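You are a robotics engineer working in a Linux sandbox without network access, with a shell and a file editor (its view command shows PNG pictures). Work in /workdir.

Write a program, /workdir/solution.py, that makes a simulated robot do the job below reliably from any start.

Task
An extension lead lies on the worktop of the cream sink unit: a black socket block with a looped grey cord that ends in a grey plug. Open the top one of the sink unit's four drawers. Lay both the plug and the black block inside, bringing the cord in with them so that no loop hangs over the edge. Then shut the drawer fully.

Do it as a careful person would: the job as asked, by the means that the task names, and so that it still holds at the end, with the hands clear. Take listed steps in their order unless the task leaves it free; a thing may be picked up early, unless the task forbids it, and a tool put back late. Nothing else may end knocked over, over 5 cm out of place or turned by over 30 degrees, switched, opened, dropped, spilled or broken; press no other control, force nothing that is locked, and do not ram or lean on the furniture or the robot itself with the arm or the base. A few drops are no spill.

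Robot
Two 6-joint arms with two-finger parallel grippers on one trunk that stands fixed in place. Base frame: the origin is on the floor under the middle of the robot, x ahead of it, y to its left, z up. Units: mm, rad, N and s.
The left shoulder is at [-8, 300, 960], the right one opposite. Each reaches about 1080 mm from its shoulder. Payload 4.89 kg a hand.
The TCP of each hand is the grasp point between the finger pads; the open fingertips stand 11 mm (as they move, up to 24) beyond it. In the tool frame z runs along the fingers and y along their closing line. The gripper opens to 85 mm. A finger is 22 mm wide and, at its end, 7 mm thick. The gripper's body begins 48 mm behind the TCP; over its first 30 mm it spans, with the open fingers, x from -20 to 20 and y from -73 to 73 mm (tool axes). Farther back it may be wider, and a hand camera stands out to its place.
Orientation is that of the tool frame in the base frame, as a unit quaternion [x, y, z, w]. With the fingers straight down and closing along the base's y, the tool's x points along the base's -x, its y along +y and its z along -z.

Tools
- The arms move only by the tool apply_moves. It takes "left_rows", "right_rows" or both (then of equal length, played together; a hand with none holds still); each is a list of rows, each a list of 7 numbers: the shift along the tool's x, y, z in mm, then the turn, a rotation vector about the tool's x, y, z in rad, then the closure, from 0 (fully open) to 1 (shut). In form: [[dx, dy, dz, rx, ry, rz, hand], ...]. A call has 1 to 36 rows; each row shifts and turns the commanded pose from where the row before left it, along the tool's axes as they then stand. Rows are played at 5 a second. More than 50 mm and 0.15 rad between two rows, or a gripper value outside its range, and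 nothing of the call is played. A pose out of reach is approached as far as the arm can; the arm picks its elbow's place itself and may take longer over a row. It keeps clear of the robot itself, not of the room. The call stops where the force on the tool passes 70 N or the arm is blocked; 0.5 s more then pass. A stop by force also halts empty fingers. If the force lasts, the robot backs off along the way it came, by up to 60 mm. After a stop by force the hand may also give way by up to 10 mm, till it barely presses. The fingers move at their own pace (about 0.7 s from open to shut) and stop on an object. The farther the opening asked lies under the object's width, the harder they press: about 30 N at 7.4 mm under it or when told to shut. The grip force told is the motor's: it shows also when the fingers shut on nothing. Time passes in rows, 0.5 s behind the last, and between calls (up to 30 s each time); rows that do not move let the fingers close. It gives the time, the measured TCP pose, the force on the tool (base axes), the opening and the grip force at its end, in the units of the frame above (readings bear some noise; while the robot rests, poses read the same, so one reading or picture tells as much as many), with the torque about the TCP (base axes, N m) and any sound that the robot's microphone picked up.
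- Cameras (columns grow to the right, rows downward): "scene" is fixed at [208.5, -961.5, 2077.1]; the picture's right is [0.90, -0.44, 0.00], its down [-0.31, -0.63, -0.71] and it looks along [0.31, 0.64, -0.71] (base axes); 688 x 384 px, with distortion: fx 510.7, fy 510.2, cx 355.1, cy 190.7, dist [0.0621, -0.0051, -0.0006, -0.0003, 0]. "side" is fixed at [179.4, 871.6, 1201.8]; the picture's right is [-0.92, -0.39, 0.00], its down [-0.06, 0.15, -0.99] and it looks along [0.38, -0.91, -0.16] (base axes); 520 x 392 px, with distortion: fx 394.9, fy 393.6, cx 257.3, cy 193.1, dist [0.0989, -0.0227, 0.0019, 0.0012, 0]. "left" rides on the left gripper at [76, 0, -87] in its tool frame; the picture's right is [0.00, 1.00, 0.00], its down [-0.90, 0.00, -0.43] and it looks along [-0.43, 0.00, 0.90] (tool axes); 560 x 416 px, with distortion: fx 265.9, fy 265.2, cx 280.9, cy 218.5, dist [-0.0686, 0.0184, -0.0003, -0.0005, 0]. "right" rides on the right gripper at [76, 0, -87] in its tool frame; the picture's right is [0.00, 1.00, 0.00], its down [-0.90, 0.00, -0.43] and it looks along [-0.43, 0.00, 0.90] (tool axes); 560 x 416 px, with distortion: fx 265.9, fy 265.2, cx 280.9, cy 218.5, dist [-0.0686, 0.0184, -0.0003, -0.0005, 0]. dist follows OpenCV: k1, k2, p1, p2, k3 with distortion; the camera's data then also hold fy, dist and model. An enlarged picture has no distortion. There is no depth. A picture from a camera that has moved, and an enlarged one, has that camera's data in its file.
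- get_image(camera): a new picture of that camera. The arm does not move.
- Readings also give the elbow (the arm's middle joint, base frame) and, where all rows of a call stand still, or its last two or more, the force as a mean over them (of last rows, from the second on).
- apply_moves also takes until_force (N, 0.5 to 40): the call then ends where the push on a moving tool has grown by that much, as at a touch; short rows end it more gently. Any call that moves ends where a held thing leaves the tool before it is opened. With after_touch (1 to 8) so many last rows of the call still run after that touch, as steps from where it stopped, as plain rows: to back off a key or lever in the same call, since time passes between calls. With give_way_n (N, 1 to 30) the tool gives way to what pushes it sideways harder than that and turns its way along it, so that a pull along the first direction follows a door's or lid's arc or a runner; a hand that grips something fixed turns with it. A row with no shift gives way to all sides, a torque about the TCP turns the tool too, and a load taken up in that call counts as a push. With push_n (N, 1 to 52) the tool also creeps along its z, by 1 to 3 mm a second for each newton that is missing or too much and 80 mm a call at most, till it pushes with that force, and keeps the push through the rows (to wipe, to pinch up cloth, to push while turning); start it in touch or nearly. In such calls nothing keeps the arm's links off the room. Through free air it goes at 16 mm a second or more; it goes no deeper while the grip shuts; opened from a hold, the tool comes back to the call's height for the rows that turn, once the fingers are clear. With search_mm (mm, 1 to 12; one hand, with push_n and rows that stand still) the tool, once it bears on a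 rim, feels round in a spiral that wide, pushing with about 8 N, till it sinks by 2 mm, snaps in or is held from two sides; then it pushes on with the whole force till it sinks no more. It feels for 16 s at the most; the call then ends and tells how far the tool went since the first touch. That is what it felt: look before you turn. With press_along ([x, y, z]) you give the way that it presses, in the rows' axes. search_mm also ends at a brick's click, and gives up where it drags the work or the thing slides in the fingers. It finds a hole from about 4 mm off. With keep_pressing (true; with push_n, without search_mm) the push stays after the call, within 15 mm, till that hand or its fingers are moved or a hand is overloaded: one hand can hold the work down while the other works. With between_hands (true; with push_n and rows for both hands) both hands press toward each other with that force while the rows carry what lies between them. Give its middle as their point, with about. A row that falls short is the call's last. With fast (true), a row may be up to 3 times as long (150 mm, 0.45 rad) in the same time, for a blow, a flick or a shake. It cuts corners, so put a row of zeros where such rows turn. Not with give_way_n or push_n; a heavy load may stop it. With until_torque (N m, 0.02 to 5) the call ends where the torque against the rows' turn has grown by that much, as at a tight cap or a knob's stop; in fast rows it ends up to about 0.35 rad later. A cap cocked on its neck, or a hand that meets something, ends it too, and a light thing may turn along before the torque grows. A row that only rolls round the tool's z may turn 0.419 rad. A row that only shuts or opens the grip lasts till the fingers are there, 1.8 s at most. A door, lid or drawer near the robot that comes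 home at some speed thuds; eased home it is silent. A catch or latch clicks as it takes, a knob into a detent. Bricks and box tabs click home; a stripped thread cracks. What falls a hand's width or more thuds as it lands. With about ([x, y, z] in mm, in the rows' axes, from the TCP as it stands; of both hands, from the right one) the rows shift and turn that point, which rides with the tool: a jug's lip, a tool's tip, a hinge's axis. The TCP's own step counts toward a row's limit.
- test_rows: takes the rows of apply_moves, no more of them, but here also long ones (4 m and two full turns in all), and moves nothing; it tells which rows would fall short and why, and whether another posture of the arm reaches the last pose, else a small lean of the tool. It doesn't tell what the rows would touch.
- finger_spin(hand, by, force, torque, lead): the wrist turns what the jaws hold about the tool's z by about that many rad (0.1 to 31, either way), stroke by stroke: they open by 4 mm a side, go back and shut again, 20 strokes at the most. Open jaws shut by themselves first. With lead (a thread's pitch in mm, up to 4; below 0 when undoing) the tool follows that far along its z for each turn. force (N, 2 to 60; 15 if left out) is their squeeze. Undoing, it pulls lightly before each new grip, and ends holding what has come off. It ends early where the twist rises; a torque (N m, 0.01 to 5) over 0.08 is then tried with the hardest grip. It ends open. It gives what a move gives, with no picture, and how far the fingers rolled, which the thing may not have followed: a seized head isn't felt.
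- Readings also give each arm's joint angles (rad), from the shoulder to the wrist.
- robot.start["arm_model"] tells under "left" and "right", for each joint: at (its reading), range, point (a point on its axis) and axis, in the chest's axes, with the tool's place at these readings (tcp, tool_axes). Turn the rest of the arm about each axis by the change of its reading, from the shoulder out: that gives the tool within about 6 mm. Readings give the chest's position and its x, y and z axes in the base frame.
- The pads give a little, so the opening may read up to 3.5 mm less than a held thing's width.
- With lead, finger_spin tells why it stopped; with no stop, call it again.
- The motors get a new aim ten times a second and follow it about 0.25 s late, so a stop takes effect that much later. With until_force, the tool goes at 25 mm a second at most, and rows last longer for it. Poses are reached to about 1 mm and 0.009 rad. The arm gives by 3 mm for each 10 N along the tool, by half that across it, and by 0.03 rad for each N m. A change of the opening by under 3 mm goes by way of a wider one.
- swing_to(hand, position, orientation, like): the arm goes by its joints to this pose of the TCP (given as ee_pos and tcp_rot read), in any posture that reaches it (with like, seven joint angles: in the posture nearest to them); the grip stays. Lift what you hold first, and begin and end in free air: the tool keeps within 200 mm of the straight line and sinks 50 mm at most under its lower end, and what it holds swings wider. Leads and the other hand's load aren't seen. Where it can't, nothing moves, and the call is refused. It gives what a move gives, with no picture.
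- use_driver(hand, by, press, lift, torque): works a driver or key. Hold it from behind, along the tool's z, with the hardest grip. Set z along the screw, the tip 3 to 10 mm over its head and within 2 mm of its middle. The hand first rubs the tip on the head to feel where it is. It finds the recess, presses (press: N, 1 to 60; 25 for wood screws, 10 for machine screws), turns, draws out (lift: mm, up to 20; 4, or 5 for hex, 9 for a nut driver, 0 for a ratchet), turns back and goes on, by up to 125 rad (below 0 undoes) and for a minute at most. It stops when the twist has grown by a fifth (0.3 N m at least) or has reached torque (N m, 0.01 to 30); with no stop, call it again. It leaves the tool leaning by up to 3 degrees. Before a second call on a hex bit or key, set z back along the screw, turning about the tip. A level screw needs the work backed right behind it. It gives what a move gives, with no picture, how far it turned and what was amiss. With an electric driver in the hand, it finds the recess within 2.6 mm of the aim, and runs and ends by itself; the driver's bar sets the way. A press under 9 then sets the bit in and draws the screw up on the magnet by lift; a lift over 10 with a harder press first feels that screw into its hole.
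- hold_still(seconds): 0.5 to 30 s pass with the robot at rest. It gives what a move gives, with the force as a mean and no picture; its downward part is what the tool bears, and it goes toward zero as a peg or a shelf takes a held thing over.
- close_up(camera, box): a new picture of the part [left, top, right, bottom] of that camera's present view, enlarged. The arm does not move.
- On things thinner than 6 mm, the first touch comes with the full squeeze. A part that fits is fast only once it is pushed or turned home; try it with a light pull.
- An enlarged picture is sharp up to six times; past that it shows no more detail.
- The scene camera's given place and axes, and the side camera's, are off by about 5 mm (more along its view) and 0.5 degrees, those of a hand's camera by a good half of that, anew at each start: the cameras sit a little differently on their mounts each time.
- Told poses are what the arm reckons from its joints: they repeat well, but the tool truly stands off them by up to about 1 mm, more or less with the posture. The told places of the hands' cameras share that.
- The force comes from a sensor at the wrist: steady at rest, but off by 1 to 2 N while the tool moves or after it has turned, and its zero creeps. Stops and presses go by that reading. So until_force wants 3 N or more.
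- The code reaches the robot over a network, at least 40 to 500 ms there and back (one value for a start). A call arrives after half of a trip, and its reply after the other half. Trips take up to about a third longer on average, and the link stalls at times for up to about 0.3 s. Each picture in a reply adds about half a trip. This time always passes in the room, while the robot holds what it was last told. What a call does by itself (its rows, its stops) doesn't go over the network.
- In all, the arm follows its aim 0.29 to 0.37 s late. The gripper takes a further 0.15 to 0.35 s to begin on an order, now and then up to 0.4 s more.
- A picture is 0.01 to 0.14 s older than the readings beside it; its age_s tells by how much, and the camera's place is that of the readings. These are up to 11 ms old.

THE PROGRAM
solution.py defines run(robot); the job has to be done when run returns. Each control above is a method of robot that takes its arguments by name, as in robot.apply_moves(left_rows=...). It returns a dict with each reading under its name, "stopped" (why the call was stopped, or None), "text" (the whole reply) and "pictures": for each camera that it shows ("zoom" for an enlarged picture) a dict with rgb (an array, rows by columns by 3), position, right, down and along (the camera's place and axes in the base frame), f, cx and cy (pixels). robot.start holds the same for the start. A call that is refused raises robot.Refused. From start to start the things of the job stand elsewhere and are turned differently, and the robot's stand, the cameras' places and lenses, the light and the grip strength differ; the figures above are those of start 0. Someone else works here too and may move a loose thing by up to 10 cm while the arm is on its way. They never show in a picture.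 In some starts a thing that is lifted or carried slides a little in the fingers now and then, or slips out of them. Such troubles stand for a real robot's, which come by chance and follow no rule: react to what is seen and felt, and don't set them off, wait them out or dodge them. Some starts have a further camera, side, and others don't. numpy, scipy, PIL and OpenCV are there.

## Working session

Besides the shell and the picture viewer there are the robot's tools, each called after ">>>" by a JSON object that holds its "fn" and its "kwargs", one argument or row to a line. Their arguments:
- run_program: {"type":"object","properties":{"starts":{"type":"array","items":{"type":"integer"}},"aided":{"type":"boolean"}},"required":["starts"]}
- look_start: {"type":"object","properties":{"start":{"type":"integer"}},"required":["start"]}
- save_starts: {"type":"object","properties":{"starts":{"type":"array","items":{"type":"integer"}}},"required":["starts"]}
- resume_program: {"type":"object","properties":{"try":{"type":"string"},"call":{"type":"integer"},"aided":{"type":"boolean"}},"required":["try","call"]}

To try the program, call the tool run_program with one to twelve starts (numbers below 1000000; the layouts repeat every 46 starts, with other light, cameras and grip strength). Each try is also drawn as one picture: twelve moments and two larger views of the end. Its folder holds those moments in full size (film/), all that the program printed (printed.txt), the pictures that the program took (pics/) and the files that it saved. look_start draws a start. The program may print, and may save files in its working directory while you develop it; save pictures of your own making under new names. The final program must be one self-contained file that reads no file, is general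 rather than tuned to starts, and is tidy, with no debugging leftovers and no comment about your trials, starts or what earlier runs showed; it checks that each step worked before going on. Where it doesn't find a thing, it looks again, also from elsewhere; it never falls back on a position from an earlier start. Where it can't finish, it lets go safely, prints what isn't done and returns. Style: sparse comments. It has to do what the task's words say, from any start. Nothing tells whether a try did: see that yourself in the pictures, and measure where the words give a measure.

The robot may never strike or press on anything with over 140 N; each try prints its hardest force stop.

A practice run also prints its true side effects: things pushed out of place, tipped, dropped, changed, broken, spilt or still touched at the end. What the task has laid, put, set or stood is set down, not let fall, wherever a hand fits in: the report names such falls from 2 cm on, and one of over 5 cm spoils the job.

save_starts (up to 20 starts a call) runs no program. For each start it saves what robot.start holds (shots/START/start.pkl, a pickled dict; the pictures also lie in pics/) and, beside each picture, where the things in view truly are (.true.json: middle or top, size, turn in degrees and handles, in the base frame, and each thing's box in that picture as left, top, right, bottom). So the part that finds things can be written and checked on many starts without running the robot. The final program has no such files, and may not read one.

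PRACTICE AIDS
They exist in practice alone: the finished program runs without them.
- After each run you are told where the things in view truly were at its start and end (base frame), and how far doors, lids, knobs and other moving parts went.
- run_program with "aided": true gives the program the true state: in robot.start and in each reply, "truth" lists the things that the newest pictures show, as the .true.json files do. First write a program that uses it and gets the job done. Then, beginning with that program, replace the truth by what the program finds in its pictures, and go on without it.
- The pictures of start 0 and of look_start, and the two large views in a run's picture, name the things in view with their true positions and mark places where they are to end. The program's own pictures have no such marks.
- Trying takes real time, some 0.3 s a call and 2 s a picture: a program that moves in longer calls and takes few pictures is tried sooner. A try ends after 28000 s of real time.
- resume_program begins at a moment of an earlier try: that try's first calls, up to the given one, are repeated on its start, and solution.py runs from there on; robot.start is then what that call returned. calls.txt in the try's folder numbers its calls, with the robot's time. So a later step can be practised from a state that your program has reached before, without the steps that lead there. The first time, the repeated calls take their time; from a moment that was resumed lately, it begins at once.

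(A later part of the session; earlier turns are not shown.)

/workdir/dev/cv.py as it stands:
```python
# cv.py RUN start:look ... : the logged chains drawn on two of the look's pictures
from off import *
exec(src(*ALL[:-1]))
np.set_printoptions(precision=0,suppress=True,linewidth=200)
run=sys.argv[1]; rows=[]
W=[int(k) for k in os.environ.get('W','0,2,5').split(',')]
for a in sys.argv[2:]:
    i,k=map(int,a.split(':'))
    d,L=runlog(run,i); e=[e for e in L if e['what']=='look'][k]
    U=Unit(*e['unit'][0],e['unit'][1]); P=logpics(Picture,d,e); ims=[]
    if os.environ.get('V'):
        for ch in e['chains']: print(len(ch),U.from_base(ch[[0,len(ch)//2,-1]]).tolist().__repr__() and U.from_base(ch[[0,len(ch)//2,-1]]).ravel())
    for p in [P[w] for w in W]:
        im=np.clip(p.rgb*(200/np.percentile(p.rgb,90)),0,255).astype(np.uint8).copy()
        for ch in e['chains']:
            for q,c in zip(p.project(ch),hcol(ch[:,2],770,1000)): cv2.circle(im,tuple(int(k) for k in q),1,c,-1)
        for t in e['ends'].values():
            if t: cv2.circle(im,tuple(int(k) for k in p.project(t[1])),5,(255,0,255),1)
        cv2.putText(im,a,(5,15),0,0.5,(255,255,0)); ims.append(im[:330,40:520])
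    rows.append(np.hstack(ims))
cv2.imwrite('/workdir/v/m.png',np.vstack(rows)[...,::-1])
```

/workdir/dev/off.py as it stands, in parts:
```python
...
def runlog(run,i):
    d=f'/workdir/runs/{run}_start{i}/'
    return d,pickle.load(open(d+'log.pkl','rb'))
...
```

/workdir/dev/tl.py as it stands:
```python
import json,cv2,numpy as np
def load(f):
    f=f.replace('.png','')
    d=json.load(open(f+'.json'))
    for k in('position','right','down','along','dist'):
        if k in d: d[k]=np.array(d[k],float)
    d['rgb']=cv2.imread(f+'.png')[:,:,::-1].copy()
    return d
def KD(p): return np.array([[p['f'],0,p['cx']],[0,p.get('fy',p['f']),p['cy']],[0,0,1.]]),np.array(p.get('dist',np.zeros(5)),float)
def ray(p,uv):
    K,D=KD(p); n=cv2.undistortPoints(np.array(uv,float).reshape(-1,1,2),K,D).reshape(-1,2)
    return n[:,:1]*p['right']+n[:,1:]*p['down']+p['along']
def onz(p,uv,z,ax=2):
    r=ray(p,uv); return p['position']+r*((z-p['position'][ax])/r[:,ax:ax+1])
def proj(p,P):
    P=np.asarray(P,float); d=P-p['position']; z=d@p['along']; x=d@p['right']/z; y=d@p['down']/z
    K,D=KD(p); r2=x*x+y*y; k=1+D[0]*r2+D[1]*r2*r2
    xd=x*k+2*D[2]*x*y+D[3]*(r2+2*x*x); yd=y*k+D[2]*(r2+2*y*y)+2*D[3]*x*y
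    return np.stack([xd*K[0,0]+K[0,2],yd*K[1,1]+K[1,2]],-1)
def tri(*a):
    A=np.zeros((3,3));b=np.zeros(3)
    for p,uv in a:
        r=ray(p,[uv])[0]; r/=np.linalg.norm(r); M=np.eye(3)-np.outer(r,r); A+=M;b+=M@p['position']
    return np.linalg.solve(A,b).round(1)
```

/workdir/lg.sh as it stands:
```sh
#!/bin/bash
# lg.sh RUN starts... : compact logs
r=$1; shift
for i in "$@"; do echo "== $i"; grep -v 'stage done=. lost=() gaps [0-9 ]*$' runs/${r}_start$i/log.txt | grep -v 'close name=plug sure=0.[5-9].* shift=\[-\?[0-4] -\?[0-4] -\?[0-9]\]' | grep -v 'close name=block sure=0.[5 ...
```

>>> {"fn": "run_program", "kwargs": {
  "starts": [82,128,46,47,55,56,57,58,59,60,61,63],
  "aided": true
}}

```text
start 82: the program ran to its end; ended at 618 s after 224 calls; force stops 0; side effects: none; picture: runs/021_start82/film.png
truly, at the start (base frame, mm): top sink unit drawer middle [974.0, -189.0, 787.0], slid to 0.0 (shut 0.0, open 475.0); extension plug middle [1119.0, -47.0, 926.0], turned 78.0 degrees; extension block middle [1037.0, 443.0, 769.0], turned -61.0 degrees
truly, at the end (base frame, mm): top sink unit drawer middle [974.0, -189.0, 787.0], slid to -0.0 (shut 0.0, open 475.0); extension plug middle [922.0, -424.0, 788.0], turned 62.0 degrees; extension block middle [1014.0, -44.0, 803.0], turned -71.0 degrees
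truly, parts that move: top sink unit drawer slides from 0 (shut) to 475 (open) mm: 0 at the start, 0 to 460.4 on the way, -0 at the end; second sink unit drawer slides from 0 (shut) to 475 (open) mm: 0 at the start, 0 to 0 on the way, 0 at the end; third sink unit drawer slides from 0 (shut) to 475 (open) mm: 0 at the start, 0 to 0 on the way, 0 at the end; soap pump slides from 0 (shut) to 13 (open) mm: -0 at the start, -0 to -0 on the way, -0 at the end; tap spout turns from 0 (shut) to 60 (open) degrees: 0 at the start, 0 to 0 on the way, 0 at the end; tap lever turns from 0 (shut) to 40 (open) degrees: -0 at the start, -0 to -0 on the way, -0 at the end; right sink unit sink cupboard door turns from 0 (shut) to 94 (open) degrees: 0 at the start, 0 to 0 on the way, 0 at the end; extension block switch turns from -10 (shut) to 10 (open) degrees: -3.5 at the start, -6 to -2.8 on the way, -6 at the end

start 128: the program ran to its end; ended at 1214 s after 510 calls; force stops 0; side effects: none; picture: runs/021_start128/film.png
truly, at the start (base frame, mm): top sink unit drawer middle [974.0, -189.0, 787.0], slid to 0.0 (shut 0.0, open 475.0); extension plug middle [1119.0, -47.0, 926.0], turned 78.0 degrees; extension block middle [1037.0, 443.0, 769.0], turned -61.0 degrees
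truly, at the end (base frame, mm): top sink unit drawer middle [974.0, -189.0, 787.0], slid to 0.0 (shut 0.0, open 475.0); extension plug middle [985.0, -423.0, 788.0], turned 124.0 degrees; extension block middle [1035.0, -46.0, 800.0], turned -122.0 degrees
truly, parts that move: top sink unit drawer slides from 0 (shut) to 475 (open) mm: 0 at the start, 0 to 461.9 on the way, 0 at the end; second sink unit drawer slides from 0 (shut) to 475 (open) mm: 0 at the start, 0 to 0 on the way, 0 at the end; third sink unit drawer slides from 0 (shut) to 475 (open) mm: 0 at the start, 0 to 0 on the way, 0 at the end; tap spout turns from 0 (shut) to 60 (open) degrees: 0 at the start, 0 to 0 on the way, 0 at the end; soap pump slides from 0 (shut) to 13 (open) mm: -0 at the start, -0 to -0 on the way, -0 at the end; tap lever turns from 0 (shut) to 40 (open) degrees: -0 at the start, -0 to -0 on the way, -0 at the end; right sink unit sink cupboard door turns from 0 (shut) to 94 (open) degrees: 0 at the start, 0 to 0 on the way, 0 at the end; extension block switch turns from -10 (shut) to 10 (open) degrees: -9.6 at the start, -9.7 to -8.6 on the way, -8.6 at the end

start 46: the program ran to its end; ended at 172 s after 66 calls; force stops 0; side effects: none; picture: runs/021_start46/film.png
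truly, at the start (base frame, mm): top sink unit drawer middle [924.0, -139.0, 787.0], slid to 0.0 (shut 0.0, open 475.0); extension plug middle [837.0, -202.0, 930.0], turned -32.0 degrees; extension block middle [977.0, 109.0, 938.0], turned -2.0 degrees
truly, at the end (base frame, mm): top sink unit drawer middle [924.0, -139.0, 787.0], slid to -0.0 (shut 0.0, open 475.0); extension plug middle [893.0, -349.0, 788.0], turned -29.0 degrees; extension block middle [1001.0, -33.0, 796.0], turned 5.0 degrees
truly, parts that move: top sink unit drawer slides from 0 (shut) to 475 (open) mm: 0 at the start, 0 to 444.2 on the way, -0 at the end; second sink unit drawer slides from 0 (shut) to 475 (open) mm: 0 at the start, 0 to 0 on the way, 0 at the end; third sink unit drawer slides from 0 (shut) to 475 (open) mm: 0 at the start, 0 to 0 on the way, 0 at the end; soap pump slides from 0 (shut) to 13 (open) mm: -0 at the start, -0 to -0 on the way, -0 at the end

start 47: the program ran to its end; ended at 276 s after 128 calls; force stops 0; side effects: none; picture: runs/021_start47/film.png
truly, at the start (base frame, mm): top sink unit drawer middle [925.0, -139.0, 787.0], slid to 0.0 (shut 0.0, open 475.0); extension plug middle [794.0, -209.0, 930.0], turned 74.0 degrees; extension block middle [820.0, 176.0, 941.0], turned -69.0 degrees
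truly, at the end (base frame, mm): top sink unit drawer middle [925.0, -139.0, 787.0], slid to 0.0 (shut 0.0, open 475.0); extension plug middle [893.0, -376.0, 788.0], turned 82.0 degrees; extension block middle [931.0, 0.0, 798.0], turned -71.0 degrees
truly, parts that move: top sink unit drawer slides from 0 (shut) to 475 (open) mm: 0 at the start, 0 to 442.5 on the way, 0 at the end; extension block switch turns from -10 (shut) to 10 (open) degrees: -10 at the start, -10 to -10 on the way, -10 at the end; second sink unit drawer slides from 0 (shut) to 475 (open) mm: 0 at the start, 0 to 0 on the way, 0 at the end; third sink unit drawer slides from 0 (shut) to 475 (open) mm: 0 at the start, 0 to 0 on the way, 0 at the end; soap pump slides from 0 (shut) to 13 (open) mm: -0 at the start, -0 to -0 on the way, -0 at the end

start 55: the program ran to its end; ended at 267 s after 118 calls; force stops 0; side effects: none; picture: runs/021_start55/film.png
truly, at the start (base frame, mm): top sink unit drawer middle [825.0, -39.0, 787.0], slid to 0.0 (shut 0.0, open 475.0); extension plug middle [731.0, -82.0, 930.0], turned -15.0 degrees; extension block middle [877.0, 35.0, 937.0], turned 52.0 degrees; extension lead middle [858.0, 108.0, 918.0]; extension block switch middle [903.0, 71.0, 966.0], turned to -10.0 degrees (shut -10.0, open 10.0)
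truly, at the end (base frame, mm): top sink unit drawer middle [825.0, -39.0, 787.0], slid to -0.0 (shut 0.0, open 475.0); extension plug middle [838.0, -218.0, 788.0], turned 30.0 degrees; extension block middle [771.0, 50.0, 795.0], turned 67.0 degrees
truly, parts that move: top sink unit drawer slides from 0 (shut) to 475 (open) mm: 0 at the start, 0 to 362.8 on the way, -0 at the end; extension block switch turns from -10 (shut) to 10 (open) degrees: -10 at the start, -10 to -10 on the way, -10 at the end; second sink unit drawer slides from 0 (shut) to 475 (open) mm: 0 at the start, 0 to 0 on the way, 0 at the end; third sink unit drawer slides from 0 (shut) to 475 (open) mm: 0 at the start, 0 to 0 on the way, 0 at the end; soap pump slides from 0 (shut) to 13 (open) mm: -0 at the start, -0 to -0 on the way, -0 at the end

start 56: the program ran to its end; ended at 179 s after 64 calls; force stops 0; side effects: none; picture: runs/021_start56/film.png
truly, at the start (base frame, mm): top sink unit drawer middle [925.0, 61.0, 787.0], slid to 0.0 (shut 0.0, open 475.0); extension plug middle [736.0, -181.0, 931.0], turned -20.0 degrees; extension block middle [992.0, 441.0, 944.0], turned 127.0 degrees; extension lead middle [867.0, 206.0, 936.0]
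truly, at the end (base frame, mm): top sink unit drawer middle [925.0, 61.0, 787.0], slid to 0.0 (shut 0.0, open 475.0); extension plug middle [876.0, -127.0, 788.0], turned -46.0 degrees; extension block middle [1020.0, 191.0, 801.0], turned 94.0 degrees
truly, parts that move: top sink unit drawer slides from 0 (shut) to 475 (open) mm: 0 at the start, 0 to 462.2 on the way, 0 at the end; second sink unit drawer slides from 0 (shut) to 475 (open) mm: 0 at the start, 0 to 0 on the way, 0 at the end; third sink unit drawer slides from 0 (shut) to 475 (open) mm: 0 at the start, 0 to 0 on the way, 0 at the end; extension block switch turns from -10 (shut) to 10 (open) degrees: -10 at the start, -10 to -9.1 on the way, -9.1 at the end; soap pump slides from 0 (shut) to 13 (open) mm: -0 at the start, -0 to -0 on the way, -0 at the end; tap spout turns from 0 (shut) to 60 (open) degrees: 0 at the start, 0 to 0 on the way, 0 at the end; tap lever turns from 0 (shut) to 40 (open) degrees: -0 at the start, -0 to -0 on the way, -0 at the end

start 57: the program ran to its end; ended at 172 s after 67 calls; force stops 0; side effects: none; picture: runs/021_start57/film.png
truly, at the start (base frame, mm): top sink unit drawer middle [825.0, 61.0, 787.0], slid to 0.0 (shut 0.0, open 475.0); extension plug middle [927.0, -56.0, 930.0], turned 91.0 degrees; extension block middle [671.0, 116.0, 933.0], turned -14.0 degrees; extension block switch middle [716.0, 105.0, 959.0], turned to -10.0 degrees (shut -10.0, open 10.0)
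truly, at the end (base frame, mm): top sink unit drawer middle [825.0, 61.0, 787.0], slid to 0.0 (shut 0.0, open 475.0); extension plug middle [755.0, -113.0, 787.0], turned 30.0 degrees; extension block middle [763.0, 197.0, 790.0], turned -71.0 degrees
truly, parts that move: top sink unit drawer slides from 0 (shut) to 475 (open) mm: 0 at the start, 0 to 362.7 on the way, 0 at the end; extension block switch turns from -10 (shut) to 10 (open) degrees: -10 at the start, -10 to -10 on the way, -10 at the end; second sink unit drawer slides from 0 (shut) to 475 (open) mm: 0 at the start, 0 to 0 on the way, 0 at the end; third sink unit drawer slides from 0 (shut) to 475 (open) mm: 0 at the start, 0 to 0 on the way, 0 at the end; soap pump slides from 0 (shut) to 13 (open) mm: -0 at the start, -0 to -0 on the way, -0 at the end

start 58: the program ran to its end; ended at 152 s after 66 calls; force stops 0; side effects: none; picture: runs/021_start58/film.png
truly, at the start (base frame, mm): top sink unit drawer middle [824.0, -139.0, 787.0], slid to 0.0 (shut 0.0, open 475.0); extension plug middle [707.0, -256.0, 931.0], turned 3.0 degrees; extension block middle [736.0, 258.0, 935.0], turned 73.0 degrees; extension block switch middle [749.0, 302.0, 961.0], turned to -10.0 degrees (shut -10.0, open 10.0)
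truly, at the end (base frame, mm): top sink unit drawer middle [824.0, -139.0, 787.0], slid to 0.0 (shut 0.0, open 475.0); extension plug middle [813.0, -328.0, 788.0], turned -13.0 degrees; extension block middle [746.0, 1.0, 790.0], turned 103.0 degrees
truly, parts that move: top sink unit drawer slides from 0 (shut) to 475 (open) mm: 0 at the start, 0 to 361.7 on the way, 0 at the end; extension block switch turns from -10 (shut) to 10 (open) degrees: -10 at the start, -10 to -10 on the way, -10 at the end; second sink unit drawer slides from 0 (shut) to 475 (open) mm: 0 at the start, 0 to 0 on the way, 0 at the end; third sink unit drawer slides from 0 (shut) to 475 (open) mm: 0 at the start, 0 to 0 on the way, 0 at the end; soap pump slides from 0 (shut) to 13 (open) mm: -0 at the start, -0 to -0 on the way, -0 at the end

start 59: the program ran to its end; ended at 191 s after 67 calls; force stops 0; side effects: none; picture: runs/021_start59/film.png
truly, at the start (base frame, mm): top sink unit drawer middle [925.0, -39.0, 787.0], slid to 0.0 (shut 0.0, open 475.0); extension plug middle [1057.0, -113.0, 931.0], turned -4.0 degrees; extension block middle [788.0, 119.0, 933.0], turned -24.0 degrees; extension block switch middle [830.0, 100.0, 959.0], turned to -10.0 degrees (shut -10.0, open 10.0)
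truly, at the end (base frame, mm): top sink unit drawer middle [925.0, -39.0, 787.0], slid to 0.0 (shut 0.0, open 475.0); extension plug middle [861.0, -199.0, 789.0], turned -55.0 degrees; extension block middle [862.0, 96.0, 790.0], turned -72.0 degrees
truly, parts that move: top sink unit drawer slides from 0 (shut) to 475 (open) mm: 0 at the start, 0 to 461.6 on the way, 0 at the end; extension block switch turns from -10 (shut) to 10 (open) degrees: -10 at the start, -10 to -10 on the way, -10 at the end; second sink unit drawer slides from 0 (shut) to 475 (open) mm: 0 at the start, 0 to 0 on the way, 0 at the end; third sink unit drawer slides from 0 (shut) to 475 (open) mm: 0 at the start, 0 to 0 on the way, 0 at the end; soap pump slides from 0 (shut) to 13 (open) mm: -0 at the start, -0 to -0 on the way, -0 at the end

start 60: the program ran to its end; ended at 187 s after 66 calls; force stops 0; side effects: none; picture: runs/021_start60/film.png
truly, at the start (base frame, mm): top sink unit drawer middle [975.0, 11.0, 787.0], slid to 0.0 (shut 0.0, open 475.0); extension plug middle [1043.0, -245.0, 931.0], turned 147.0 degrees; extension block middle [897.0, 96.0, 933.0], turned -41.0 degrees
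truly, at the end (base frame, mm): top sink unit drawer middle [975.0, 11.0, 787.0], slid to 0.0 (shut 0.0, open 475.0); extension plug middle [890.0, -152.0, 788.0], turned 107.0 degrees; extension block middle [914.0, 147.0, 790.0], turned -62.0 degrees
truly, parts that move: top sink unit drawer slides from 0 (shut) to 475 (open) mm: 0 at the start, 0 to 461.9 on the way, 0 at the end; extension block switch turns from -10 (shut) to 10 (open) degrees: -10 at the start, -10 to -10 on the way, -10 at the end; second sink unit drawer slides from 0 (shut) to 475 (open) mm: 0 at the start, 0 to 0 on the way, 0 at the end; third sink unit drawer slides from 0 (shut) to 475 (open) mm: 0 at the start, 0 to 0 on the way, 0 at the end; soap pump slides from 0 (shut) to 13 (open) mm: -0 at the start, -0 to -0 on the way, -0 at the end

start 61: the program ran to its end; ended at 228 s after 96 calls; force stops 0; side effects: none; picture: runs/021_start61/film.png
truly, at the start (base frame, mm): top sink unit drawer middle [824.0, -139.0, 787.0], slid to 0.0 (shut 0.0, open 475.0); extension plug middle [901.0, -157.0, 930.0], turned 111.0 degrees; extension block middle [737.0, 106.0, 933.0], turned -38.0 degrees; extension block switch middle [773.0, 77.0, 959.0], turned to -10.0 degrees (shut -10.0, open 10.0)
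truly, at the end (base frame, mm): top sink unit drawer middle [824.0, -139.0, 787.0], slid to 0.0 (shut 0.0, open 475.0); extension plug middle [791.0, -295.0, 784.0], turned 101.0 degrees; extension block middle [749.0, -5.0, 790.0], turned -57.0 degrees
truly, parts that move: top sink unit drawer slides from 0 (shut) to 475 (open) mm: 0 at the start, 0 to 343.4 on the way, 0 at the end; extension block switch turns from -10 (shut) to 10 (open) degrees: -10 at the start, -10 to -10 on the way, -10 at the end; second sink unit drawer slides from 0 (shut) to 475 (open) mm: 0 at the start, 0 to 0 on the way, 0 at the end; third sink unit drawer slides from 0 (shut) to 475 (open) mm: 0 at the start, 0 to 0 on the way, 0 at the end; soap pump slides from 0 (shut) to 13 (open) mm: -0 at the start, -0 to -0 on the way, -0 at the end

start 63: the program ran to its end; ended at 161 s after 67 calls; force stops 0; side effects: none; picture: runs/021_start63/film.png
truly, at the start (base frame, mm): top sink unit drawer middle [925.0, -39.0, 787.0], slid to 0.0 (shut 0.0, open 475.0); extension plug middle [918.0, -168.0, 931.0], turned 111.0 degrees; extension block middle [680.0, 327.0, 942.0], turned -72.0 degrees; extension block switch middle [679.0, 278.0, 922.0], turned to -9.6 degrees (shut -10.0, open 10.0); extension lead middle [903.0, 126.0, 941.0]
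truly, at the end (base frame, mm): top sink unit drawer middle [925.0, -39.0, 787.0], slid to 0.0 (shut 0.0, open 475.0); extension plug middle [836.0, -221.0, 789.0], turned 63.0 degrees; extension block middle [851.0, 96.0, 800.0], turned -91.0 degrees
truly, parts that move: top sink unit drawer slides from 0 (shut) to 475 (open) mm: 0 at the start, 0 to 462.5 on the way, 0 at the end; extension block switch turns from -10 (shut) to 10 (open) degrees: -9.6 at the start, -9.6 to -9.6 on the way, -9.6 at the end; second sink unit drawer slides from 0 (shut) to 475 (open) mm: 0 at the start, 0 to 0 on the way, 0 at the end; third sink unit drawer slides from 0 (shut) to 475 (open) mm: 0 at the start, 0 to 0 on the way, 0 at the end; soap pump slides from 0 (shut) to 13 (open) mm: -0 at the start, -0 to -0 on the way, -0 at the end
```

```bash
cd /workdir && ./lg.sh 021 82 128 | grep -v "stage done" | cut -c1-175
```

```text
== 82
 38 opened travel=462 hand=left twist=[90 -20 0] TRUE out460.0
 50 look level=910 sure=b0.36 p0.80 at=(None [395 139 934]) cord=440 top=934 TRUE [306 633 769] [388 143 926] out460.0
 76 look level=768 sure=b0.36 p0.80 at=(None [395 139 934]) cord=440 top=934 TRUE [306 633 769] [388 143 926] out460.0
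 98 look level=910 sure=b0.36 p0.80 at=(None [395 139 934]) cord=744 top=948 TRUE [306 633 769] [388 143 926] out460.0
119 look level=740 sure=b0.88 p0.80 at=([306 632 768] [395 139 934]) cord=752 top=948 TRUE [306 633 769] [388 143 926] top933 out460.0
132 cord name=block width=72 hand=left at=[292 652 784] to=[122 330 954] cost=2.88 
140 take there=True short=(0.32) want=(72) gaps 72 85 
169 down hand=left z=0.66 gaps 72 85 
169 moved off=[0 0 1] gaps 72 85 
187 look level=910 sure=b0.64 p0.50 at=([139 388 942] [445 142 934]) cord=496 top=959 TRUE [138 390 942] [450 149 931] out460.0 SWITCH -3.5
187 plan cost=inf moves=None  SWITCH -3.5
187 plan cost=inf moves=None  SWITCH -3.5
187 plan cost=5.59 moves=((left block 3.11 46 44 [-143 138 810]))  SWITCH -3.5
221 take there=True short=(-1.32) want=(46) gaps 46 85  SWITCH -3.5
221 clear shift=[-110 0 0] gaps 46 85  SWITCH -3.5
240 down hand=left z=0.79 gaps 46 85  SWITCH -3.5
261 look level=768 sure=b0.55 p0.48 at=([-169 220 796] None) cord=312 top=948 TRUE [-168 221 796] [476 154 930] out460.0
279 look level=910 sure=b0.55 p0.49 at=([-169 220 796] [465 154 934]) cord=1048 top=953 TRUE [-168 221 796] [476 154 930] top952 out460.0
279 plan cost=inf moves=None 
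303 cord name=plug width=8 hand=left at=[345 322 948] to=[159 248 948] cost=10 gaps 32 85 
310 take there=True short=(0.73) want=(8) gaps 6 85 
323 moved off=[0 0 -0] gaps 6 85 
343 look level=768 sure=b0.55 p0.48 at=([-169 220 796] None) cord=384 top=957 TRUE [-168 221 796] [178 34 926] out460.0
363 look level=910 sure=b0.55 p0.92 at=([-169 220 796] [185 30 934]) cord=1136 top=978 TRUE [-168 221 796] [178 34 926] top982 out460.0
363 plan cost=3.35 moves=((right plug 1.34 40 10.00 [-117 30 796])) 
390 take there=True short=(-1.16) want=(40) gaps 85 44  SWITCH -2.9
390 clear shift=[0 0 0] gaps 85 44  SWITCH -2.9
407 down hand=right z=3.70 gaps 85 42  SWITCH -5.8
424 look level=768 sure=b0.56 p0.89 at=([-165 214 795] [-119 27 792]) cord=688 top=957 TRUE [-165 216 796] [-125 32 784] top964 out460.0
444 look level=910 sure=b0.56 p0.89 at=([-165 214 795] [-119 27 792]) cord=856 top=961 TRUE [-165 216 796] [-125 32 784] top964 out460.0
462 cord name=cord width=8 hand=left at=[55 493 938] to=[-87 180 804] cost=1.20 gaps 32 85 
469 take there=True short=(3.15) want=(8) gaps 6 85 
   row 9 (left hand): forcei l([0 -0 2] [-85 180 845])
490 moved off=[1 -0 41] gaps 6 85 
509 look level=768 sure=b0.57 p0.90 at=([-159 169 804] [-264 -234 796]) cord=1104 top=895 TRUE [-159 171 803] [-266 -233 789] top896 out460.0 SWITCH -6.0
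525 cord name=cord width=8 hand=left at=[-182 63 905] to=[-297 15 804] cost=0.50 gaps 32 85  SWITCH -6.0
532 take there=True short=(-0.34) want=(8) gaps 6 85  SWITCH -6.0
544 moved off=[-0 1 0] gaps 6 85  SWITCH -6.0
   SHORT 549 left (124 0.00) [434 -174 1130] ['left hand out of reach, approached as far as the arm can: row 9 (row 9: the arm would meet the other arm; short by 7.0 mm and 0.
562 look level=768 sure=b0.60 p0.90 at=([-183 143 804] [-274 -233 796]) cord=1208 top=846 TRUE [-183 145 803] [-274 -233 788] top845 out460.0 SWITCH -6.0
   TEXT heard: click 
   row 11 (left hand): force l([-3 1 0] [8 -1 806])
608 shut travel=2.85 force=(-2.90 0.90 0.20) gaps 22 85 TRUE out-0.0 SWITCH -6.0
== 128
 38 opened travel=462 hand=left twist=[90 -20 0] TRUE out460.4
 47 look level=910 sure=b0.36 p0.69 at=(None [396 142 934]) cord=368 top=941 TRUE [310 631 769] [392 141 926] out460.4
 68 look level=768 sure=b0.36 p0.69 at=(None [396 142 934]) cord=368 top=941 TRUE [310 631 769] [392 141 926] out460.4
 86 look level=910 sure=b0.36 p0.69 at=(None [396 142 934]) cord=680 top=941 TRUE [310 631 769] [392 141 926] out460.4
104 look level=740 sure=b0.84 p0.69 at=([308 632 767] [396 142 934]) cord=688 top=941 TRUE [310 631 769] [392 141 926] top933 out460.4
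116 cord name=block width=72 hand=left at=[288 662 788] to=[116 340 958] cost=3.91 
123 take there=True short=(0.05) want=(72) gaps 73 85 
151 down hand=left z=1.22 gaps 73 85 
151 moved off=[-0 -0 1] gaps 73 85 
167 look level=910 sure=b0.73 p0.48 at=([156 339 942] None) cord=536 top=958 TRUE [158 339 942] [454 146 931] out460.4
187 look level=768 sure=b0.73 p0.48 at=([156 339 942] None) cord=536 top=958 TRUE [158 339 942] [454 146 931] out460.4
203 look level=910 sure=b0.73 p0.48 at=([156 339 942] None) cord=976 top=958 TRUE [158 339 942] [454 146 931] out460.4
219 look level=910 sure=b0.72 p0.48 at=([156 339 941] None) cord=432 top=957 TRUE [158 339 942] [454 146 931] out460.4
237 look level=768 sure=b0.72 p0.48 at=([156 339 941] None) cord=432 top=957 TRUE [158 339 942] [454 146 931] out460.4
253 look level=910 sure=b0.72 p0.48 at=([156 339 941] None) cord=888 top=957 TRUE [158 339 942] [454 146 931] out460.4
253 plan cost=inf moves=None 
277 cord name=plug width=8 hand=left at=[370 544 924] to=[186 465 948] cost=5.76 gaps 32 85 
284 take there=True short=(0.24) want=(8) gaps 6 85 
297 moved off=[-1 -1 0] gaps 6 85 
314 look level=910 sure=b0.70 p0.48 at=([91 373 942] None) cord=512 top=956 TRUE [93 373 942] [474 155 931] out460.4
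331 look level=768 sure=b0.70 p0.48 at=([91 373 942] None) cord=512 top=956 TRUE [93 373 942] [474 155 931] out460.4
349 look level=910 sure=b0.75 p0.48 at=([91 374 944] None) cord=1016 top=956 TRUE [93 373 942] [474 155 931] top956 out460.4
368 look level=910 sure=b0.73 p0.48 at=([91 373 941] None) cord=528 top=957 TRUE [93 373 942] [474 155 931] top956 out460.4
384 look level=768 sure=b0.73 p0.48 at=([91 373 941] None) cord=528 top=957 TRUE [93 373 942] [474 155 931] out460.4
404 look level=910 sure=b0.73 p0.50 at=([91 373 941] [465 162 934]) cord=1040 top=957 TRUE [93 373 942] [474 155 931] top956 out460.4
404 plan cost=inf moves=None 
404 plan cost=inf moves=None 
404 plan cost=5.22 moves=((left block 3.04 46 43 [-141 139 810])) 
434 take there=True short=(-1.35) want=(46) gaps 46 85 
434 clear shift=[-103 -38 0] gaps 46 85 
452 down hand=left z=0.59 gaps 46 85 
468 look level=768 sure=b0.72 p0.48 at=([-170 188 797] None) cord=304 top=950 TRUE [-168 188 798] [482 152 930] out460.4
484 look level=910 sure=b0.72 p0.48 at=([-170 188 797] None) cord=592 top=954 TRUE [-168 188 798] [482 152 930] top954 out460.4
501 look level=910 sure=b0.72 p0.53 at=([-170 188 797] [462 163 934]) cord=1048 top=954 TRUE [-168 188 798] [482 152 930] top954 out460.4
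501 plan cost=inf moves=None 
521 cord name=plug width=8 hand=left at=[76 351 964] to=[-108 272 948] cost=11 gaps 32 85 
528 take there=True short=(-0.04) want=(8) gaps 5 85 
542 moved off=[0 -0 1] gaps 5 85 
558 look level=768 sure=b0.75 p0.48 at=([-167 187 799] None) cord=360 top=971 TRUE [-165 186 800] [482 91 926] out460.4
575 look level=910 sure=b0.75 p0.74 at=([-167 187 799] [486 96 934]) cord=1048 top=971 TRUE [-165 186 800] [482 91 926] top973 out460.4
575 plan cost=inf moves=None 
602 cord name=plug width=8 hand=left at=[210 190 938] to=[28 106 948] cost=9.12 gaps 32 85 
609 take there=True short=(-0.21) want=(8) gaps 6 85 
622 moved off=[0 0 1] gaps 6 85 
641 look level=768 sure=b0.74 p0.48 at=([-170 203 795] None) cord=512 top=931 TRUE [-168 202 796] [298 119 935] top931 out460.4 SWITCH -8.6
659 look level=910 sure=b0.74 p0.69 at=([-170 203 795] [304 121 934]) cord=944 top=937 TRUE [-168 202 796] [298 119 935] out460.4
659 plan cost=4.42 moves=((right plug 1.60 40 48 [-117 75 791])) 
680 close name=plug sure=0.60 shift=[-6 3 0] turn=[0 0 0]  SWITCH -8.6
689 take there=True short=(-0.44) want=(40) gaps 85 44 
689 clear shift=[0 0 0] gaps 85 44 
704 down hand=right z=3.80 gaps 85 44 
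723 look level=768 sure=b0.67 p0.68 at=([-170 207 797] [-109 64 792]) cord=488 top=852 TRUE [-168 207 798] [-111 56 797] top855 out460.4
737 cord name=cord width=8 hand=left at=[-92 324 846] to=[-72 150 804] cost=0.66 gaps 32 85 
743 take there=True short=(0.14) want=(8) gaps 6 85 
757 moved off=[-0 -1 -0] gaps 6 85 
773 look level=768 sure=b0.79 p0.84 at=([-204 187 796] [-126 -112 792]) cord=776 top=876 TRUE [-202 187 796] [-135 -112 788] top877 out460.5
787 cord name=cord width=8 hand=left at=[-63 213 885] to=[-147 225 804] cost=0.74 gaps 32 85 
794 take there=True short=(-0.12) want=(8) gaps 5 85 
   row 4 (left hand): forcei l([-1 -1 4] [-146 224 854])
802 moved off=[1 -1 50] gaps 5 85 
   SHORT 808 left (5.28 0.01) [581 36 1130] ["left joints allow a turn about the tool's z of: [1.745, -4.189]"]
818 look level=768 sure=b0.73 p0.86 at=([-208 181 796] [-159 -111 792]) cord=768 top=862 TRUE [-206 181 796] [-168 -110 788] top862 out460.5
831 cord name=cord width=8 hand=left at=[-67 266 873] to=[-102 180 804] cost=1.88 gaps 32 85 
838 take there=True short=(0.36) want=(8) gaps 6 85 
847 moved off=[0 -0 1] gaps 6 85 
865 look level=768 sure=b0.74 p0.84 at=([-214 183 795] [-171 -129 793]) cord=752 top=882 TRUE [-212 183 796] [-180 -131 788] top883 out460.5
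880 cord name=cord width=8 hand=left at=[-74 164 892] to=[-72 180 804] cost=0.50 gaps 32 85 
888 take there=True short=(0.05) want=(8) gaps 6 85 
894 moved off=[0 -1 1] gaps 6 85 
910 look level=768 sure=b0.76 p0.85 at=([-227 182 796] [-142 -109 792]) cord=816 top=872 TRUE [-226 182 796] [-152 -113 796] top874 out460.6
926 cord name=cord width=8 hand=left at=[-129 289 855] to=[-117 180 804] cost=0.78 gaps 32 85 
932 take there=True short=(0.22) want=(8) gaps 6 85 
943 moved off=[0 -1 1] gaps 6 85 
959 look level=768 sure=b0.71 p0.63 at=([-219 169 795] [-188 -160 792]) cord=1136 top=912 TRUE [-217 168 796] [-188 -159 788] top916 out460.6
976 look level=910 sure=b0.71 p0.63 at=([-219 169 795] [-188 -160 792]) cord=1136 top=912 TRUE [-217 168 796] [-188 -159 788] out460.6
994 cord name=cord width=8 hand=left at=[-124 346 869] to=[-132 180 804] cost=1.74 gaps 32 85 
1001 take there=True short=(0.46) want=(8) gaps 6 85 
1014 moved off=[0 0 0] gaps 6 85 
1031 look level=768 sure=b0.74 p0.63 at=([-214 164 795] [-211 -156 792]) cord=1056 top=935 TRUE [-212 164 796] [-211 -155 788] top944 out460.6
1046 look level=910 sure=b0.74 p0.63 at=([-214 164 795] [-211 -156 792]) cord=1056 top=935 TRUE [-212 164 796] [-211 -155 788] out460.6
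1062 cord name=cord width=8 hand=left at=[-42 270 879] to=[-87 180 804] cost=3.36 gaps 32 85 
1069 take there=True short=(2.50) want=(8) gaps 6 85 
1078 moved off=[0 0 1] gaps 6 85 
1096 look level=768 sure=b0.77 p0.61 at=([-204 172 795] [-157 -162 792]) cord=920 top=913 TRUE [-202 171 796] [-155 -161 788] top923 out460.5
1113 look level=910 sure=b0.77 p0.61 at=([-204 172 795] [-157 -162 792]) cord=920 top=913 TRUE [-202 171 796] [-155 -161 788] out460.5
1128 cord name=cord width=8 hand=left at=[-33 304 923] to=[-87 180 804] cost=1.19 gaps 32 85 
1135 take there=True short=(-0.15) want=(8) gaps 5 85 
1147 moved off=[0 -0 1] gaps 5 85 
1163 look level=768 sure=b0.69 p0.54 at=([-180 164 797] [-202 -232 792]) cord=1200 top=828 TRUE [-178 163 798] [-204 -235 788] top831 out460.6
   row 11 (left hand): force l([-4 0 -0] [11 -1 806])
   TEXT heard: click 
1205 shut travel=-0.26 force=(-3.50 0.20 -0.40) gaps 22 85 TRUE out-0.0
```

```bash
cd /workdir && ./lg.sh 021 47 55 61 | grep -v "stage done=. lost=() " | cut -c1-175; cd dev; python3 cv.py 021 128:24 128:25 128:27 128:29 128:31 128:33 2>&1 | tail -3
```

```text
== 47
 37 opened travel=444 hand=left twist=[90 -20 0] TRUE out441.9
 47 look level=910 sure=b0.72 p0.92 at=([142 315 940] [121 -73 938]) cord=1080 top=942 TRUE [141 315 941] [114 -70 930] top948 out441.9
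 47 plan cost=2.73 moves=((left block 0.95 72 8.67 [-245 141 791]) (right plug 0.00 40 0.00 [-286 -160 795])) 
 76 take there=True short=(-0.21 -0.46) want=(72 40) gaps 72 46 
 76 clear shift=[0 0 0] gaps 72 46 
   row 3 (right hand): the held thing left the tool; the commanded pose is now the measured one l([0 1 -5] [116 317 970]) r([0 0 -1] [99 -79 976])
 79 stage done=1 lost=(right) gaps 72 0 
 92 down hand=left z=0.10 gaps 72 85 
104 look level=910 sure=b0.69 p0.90 at=([141 313 940] [133 -76 938]) cord=1096 top=963 TRUE [141 314 941] [126 -73 930] top950 out441.9
104 plan cost=2.10 moves=((left block 0.32 72 8.05 [-175 150 790]) (right plug 0.00 40 0.00 [-290 -169 795])) 
132 take there=True short=(-0.83 -0.31) want=(72 40) gaps 72 46 
132 clear shift=[0 0 0] gaps 72 46 
132 feed length=233 room=219 rise=70 back=2.93 first=47 second=30 gaps 72 46 
   row 4 (right hand): the held thing left the tool; the commanded pose is now the measured one l([0 -0 -3] [139 314 974]) r([0 -0 -0] [131 -78 976])
134 stage done=0 lost=(right) gaps 72 0 
147 down hand=left z=3.20 gaps 72 85 
159 look level=910 sure=b0.72 p0.91 at=([140 313 940] [148 -77 937]) cord=1008 top=945 TRUE [140 313 941] [141 -74 930] top950 out441.9
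159 plan cost=1.02 moves=((left block 0.32 72 8.12 [-190 135 790]) (right plug 0.00 40 0.00 [-189 -165 794])) 
187 take there=True short=(0.28 -0.52) want=(72 40) gaps 73 45 
187 clear shift=[0 0 0] gaps 73 45 
187 feed length=187 room=176 rise=70 back=0 first=50 second=30 gaps 73 45 
205 down hand=left z=1.48 gaps 73 42 
209 down hand=right z=-0.18 gaps 73 41 
225 look level=768 sure=b0.65 p0.86 at=([-188 136 798] [-219 -234 797]) cord=1016 top=802 TRUE [-188 137 799] [-221 -233 788] top810 out441.9
   TEXT heard: click 
   row 11 (left hand): force l([-3 2 1] [9 -2 807])
268 shut travel=1.56 force=(-3.40 1.50 0.80) gaps 22 85 TRUE out-0.0
== 55
 33 opened travel=364 hand=left twist=[90 0 0] TRUE out362.7
 42 look level=910 sure=b0.70 p0.91 at=([298 74 936] [152 -44 939]) cord=984 top=939 TRUE [297 74 937] [151 -43 930] top941 out362.7
 42 plan cost=5.07 moves=((left block 3.58 72 12 [-94 15 796]) (right plug 0.00 40 0.00 [-126 -170 796])) 
 57 close name=plug sure=0.77 shift=[11 4 -5] turn=[0 0 0] 
 69 take there=True short=(-0.30 0.59) want=(72 40) gaps 75 40 
 69 clear shift=[0 0 0] gaps 75 40 
 69 feed length=159 room=97 rise=70 back=46 first=50 second=30 gaps 75 40 
   row 4 (left hand): the held thing left the tool; the commanded pose is now the measured one l([-0 1 2] [298 75 979]) r([-1 -0 -1] [163 -40 978])
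 71 stage done=0 lost=(left) gaps 8 40 
 86 down hand=right z=0.00 gaps 85 40 
 99 look level=910 sure=b0.72 p0.92 at=([314 58 937] [153 -43 938]) cord=880 top=938 TRUE [314 59 937] [151 -41 930] top941 out362.7
 99 plan cost=inf moves=None 
129 cord name=block width=72 hand=left at=[314 59 934] to=[240 206 934] cost=2.88 
136 take there=True short=(-0.34) want=(72) gaps 74 85 
147 down hand=left z=17 gaps 73 85 
147 moved off=[1 0 17] gaps 73 85 
160 look level=910 sure=b0.71 p0.90 at=([242 205 937] [152 -42 938]) cord=896 top=938 TRUE [241 206 937] [151 -41 930] top941 out362.7
160 plan cost=0.63 moves=((left block 0.01 72 0.28 [-169 90 787]) (right plug 0.00 40 0.00 [-123 -169 795])) 
185 take there=True short=(-0.42 0.17) want=(72 40) gaps 72 41 
185 clear shift=[-103 -38 0] gaps 72 41 
188 feed length=179 room=133 rise=70 back=32 first=50 second=30 gaps 72 41 
205 down hand=left z=2.38 gaps 72 41 
208 down hand=right z=7.93 gaps 72 40 
222 look level=768 sure=b0.61 p0.88 at=([-169 88 795] [-108 -180 796]) cord=1072 top=796 TRUE [-168 89 796] [-108 -179 788] top799 out362.7
   TEXT heard: click 
   row 10 (left hand): force l([-3 0 -0] [10 -2 807])
260 shut travel=1.13 force=(-2.80 0.50 -0.10) gaps 22 85 TRUE out-0.0
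== 61
 35 opened travel=344 hand=left twist=[90 -20 0] TRUE out342.6
 44 look level=910 sure=b0.75 p0.92 at=([157 244 933] [326 -19 935]) cord=928 top=1008 TRUE [157 244 933] [321 -19 930] top1035 out342.6
 44 plan cost=2.66 moves=((left block 0.58 72 2.00 [-164 135 788]) (right plug 1.16 40 24 [-110 -173 792])) 
 75 take there=True short=(-0.51 -0.51) want=(72 40) gaps 72 45 
 75 clear shift=[-84 71 0] gaps 72 45 
 79 feed length=253 room=124 rise=70 back=90 first=42 second=30 gaps 72 45 
 98 down hand=left z=0.21 gaps 72 45 
101 down hand=right z=0.79 gaps 72 45 
116 look level=768 sure=b0.66 p0.82 at=([-164 135 791] [-111 -175 794]) cord=1184 top=983 TRUE [-164 135 790] [-105 -176 787] top983 out342.6
132 look level=910 sure=b0.66 p0.82 at=([-164 135 791] [-111 -175 794]) cord=1184 top=983 TRUE [-164 135 790] [-105 -176 787] out342.6
151 cord name=cord width=8 hand=left at=[-1 76 949] to=[-74 75 804] cost=1.83 gaps 32 85 
157 take there=True short=(0.19) want=(8) gaps 6 85 
168 moved off=[0 0 1] gaps 6 85 
182 look level=768 sure=b0.66 p0.92 at=([-177 134 791] [-131 -160 792]) cord=1136 top=844 TRUE [-177 133 790] [-138 -159 784] top842 out342.6
   row 11 (left hand): force l([-3 1 -0] [9 0 806])
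   TEXT heard: click 
220 shut travel=1.70 force=(-2.70 0.90 -0.20) gaps 22 85 TRUE out-0.0
```

```bash
cd /workdir/dev && cat cv.py | head -30; ls -la ../v/m.png; python3 - <<'EOF'
from off import *
d,L=runlog('021',128)
print([(k,int(e['t'])) for k,e in enumerate([e for e in L if e['what']=='look'])])
EOF
```

```text
# cv.py RUN start:look ... : the logged chains drawn on two of the look's pictures
from off import *
exec(src(*ALL[:-1]))
np.set_printoptions(precision=0,suppress=True,linewidth=200)
run=sys.argv[1]; rows=[]
W=[int(k) for k in os.environ.get('W','0,2,5').split(',')]
for a in sys.argv[2:]:
    i,k=map(int,a.split(':'))
    d,L=runlog(run,i); e=[e for e in L if e['what']=='look'][k]
    U=Unit(*e['unit'][0],e['unit'][1]); P=logpics(Picture,d,e); ims=[]
    if os.environ.get('V'):
        for ch in e['chains']: print(len(ch),U.from_base(ch[[0,len(ch)//2,-1]]).tolist().__repr__() and U.from_base(ch[[0,len(ch)//2,-1]]).ravel())
    for p in [P[w] for w in W]:
        im=np.clip(p.rgb*(200/np.percentile(p.rgb,90)),0,255).astype(np.uint8).copy()
        for ch in e['chains']:
            for q,c in zip(p.project(ch),hcol(ch[:,2],770,1000)): cv2.circle(im,tuple(int(k) for k in q),1,c,-1)
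        for t in e['ends'].values():
            if t: cv2.circle(im,tuple(int(k) for k in p.project(t[1])),5,(255,0,255),1)
        cv2.putText(im,a,(5,15),0,0.5,(255,255,0)); ims.append(im[:330,40:520])
    rows.append(np.hstack(ims))
cv2.imwrite('/workdir/v/m.png',np.vstack(rows)[...,::-1])
-rw-r--r-- 1 agent agent 4037583 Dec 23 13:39 ../v/m.png
[(0, 47), (1, 67), (2, 85), (3, 103), (4, 166), (5, 187), (6, 202), (7, 219), (8, 236), (9, 253), (10, 313), (11, 330), (12, 349), (13, 368), (14, 383), (15, 403), (16, 468), (17, 484), (18, 500), (19, 557), (20, 575), (21, 640), (22, 659), (23, 722), (24, 772), (25, 818), (26, 864), (27, 909), (28, 959), (29, 976), (30, 1031), (31, 1046), (32, 1096), (33, 1113), (34, 1163)]
```

```bash
cd /workdir/dev && W=0,2,4 python3 cv.py 021 128:24 128:26 128:28 128:32 && python3 -c "
import cv2; im=cv2.imread('/workdir/v/m.png'); cv2.imwrite('/workdir/v/m.png',cv2.resize(im,None,fx=0.85,fy=0.85,interpolation=cv2.INTER_AREA))"
```

```text
(no output)
```

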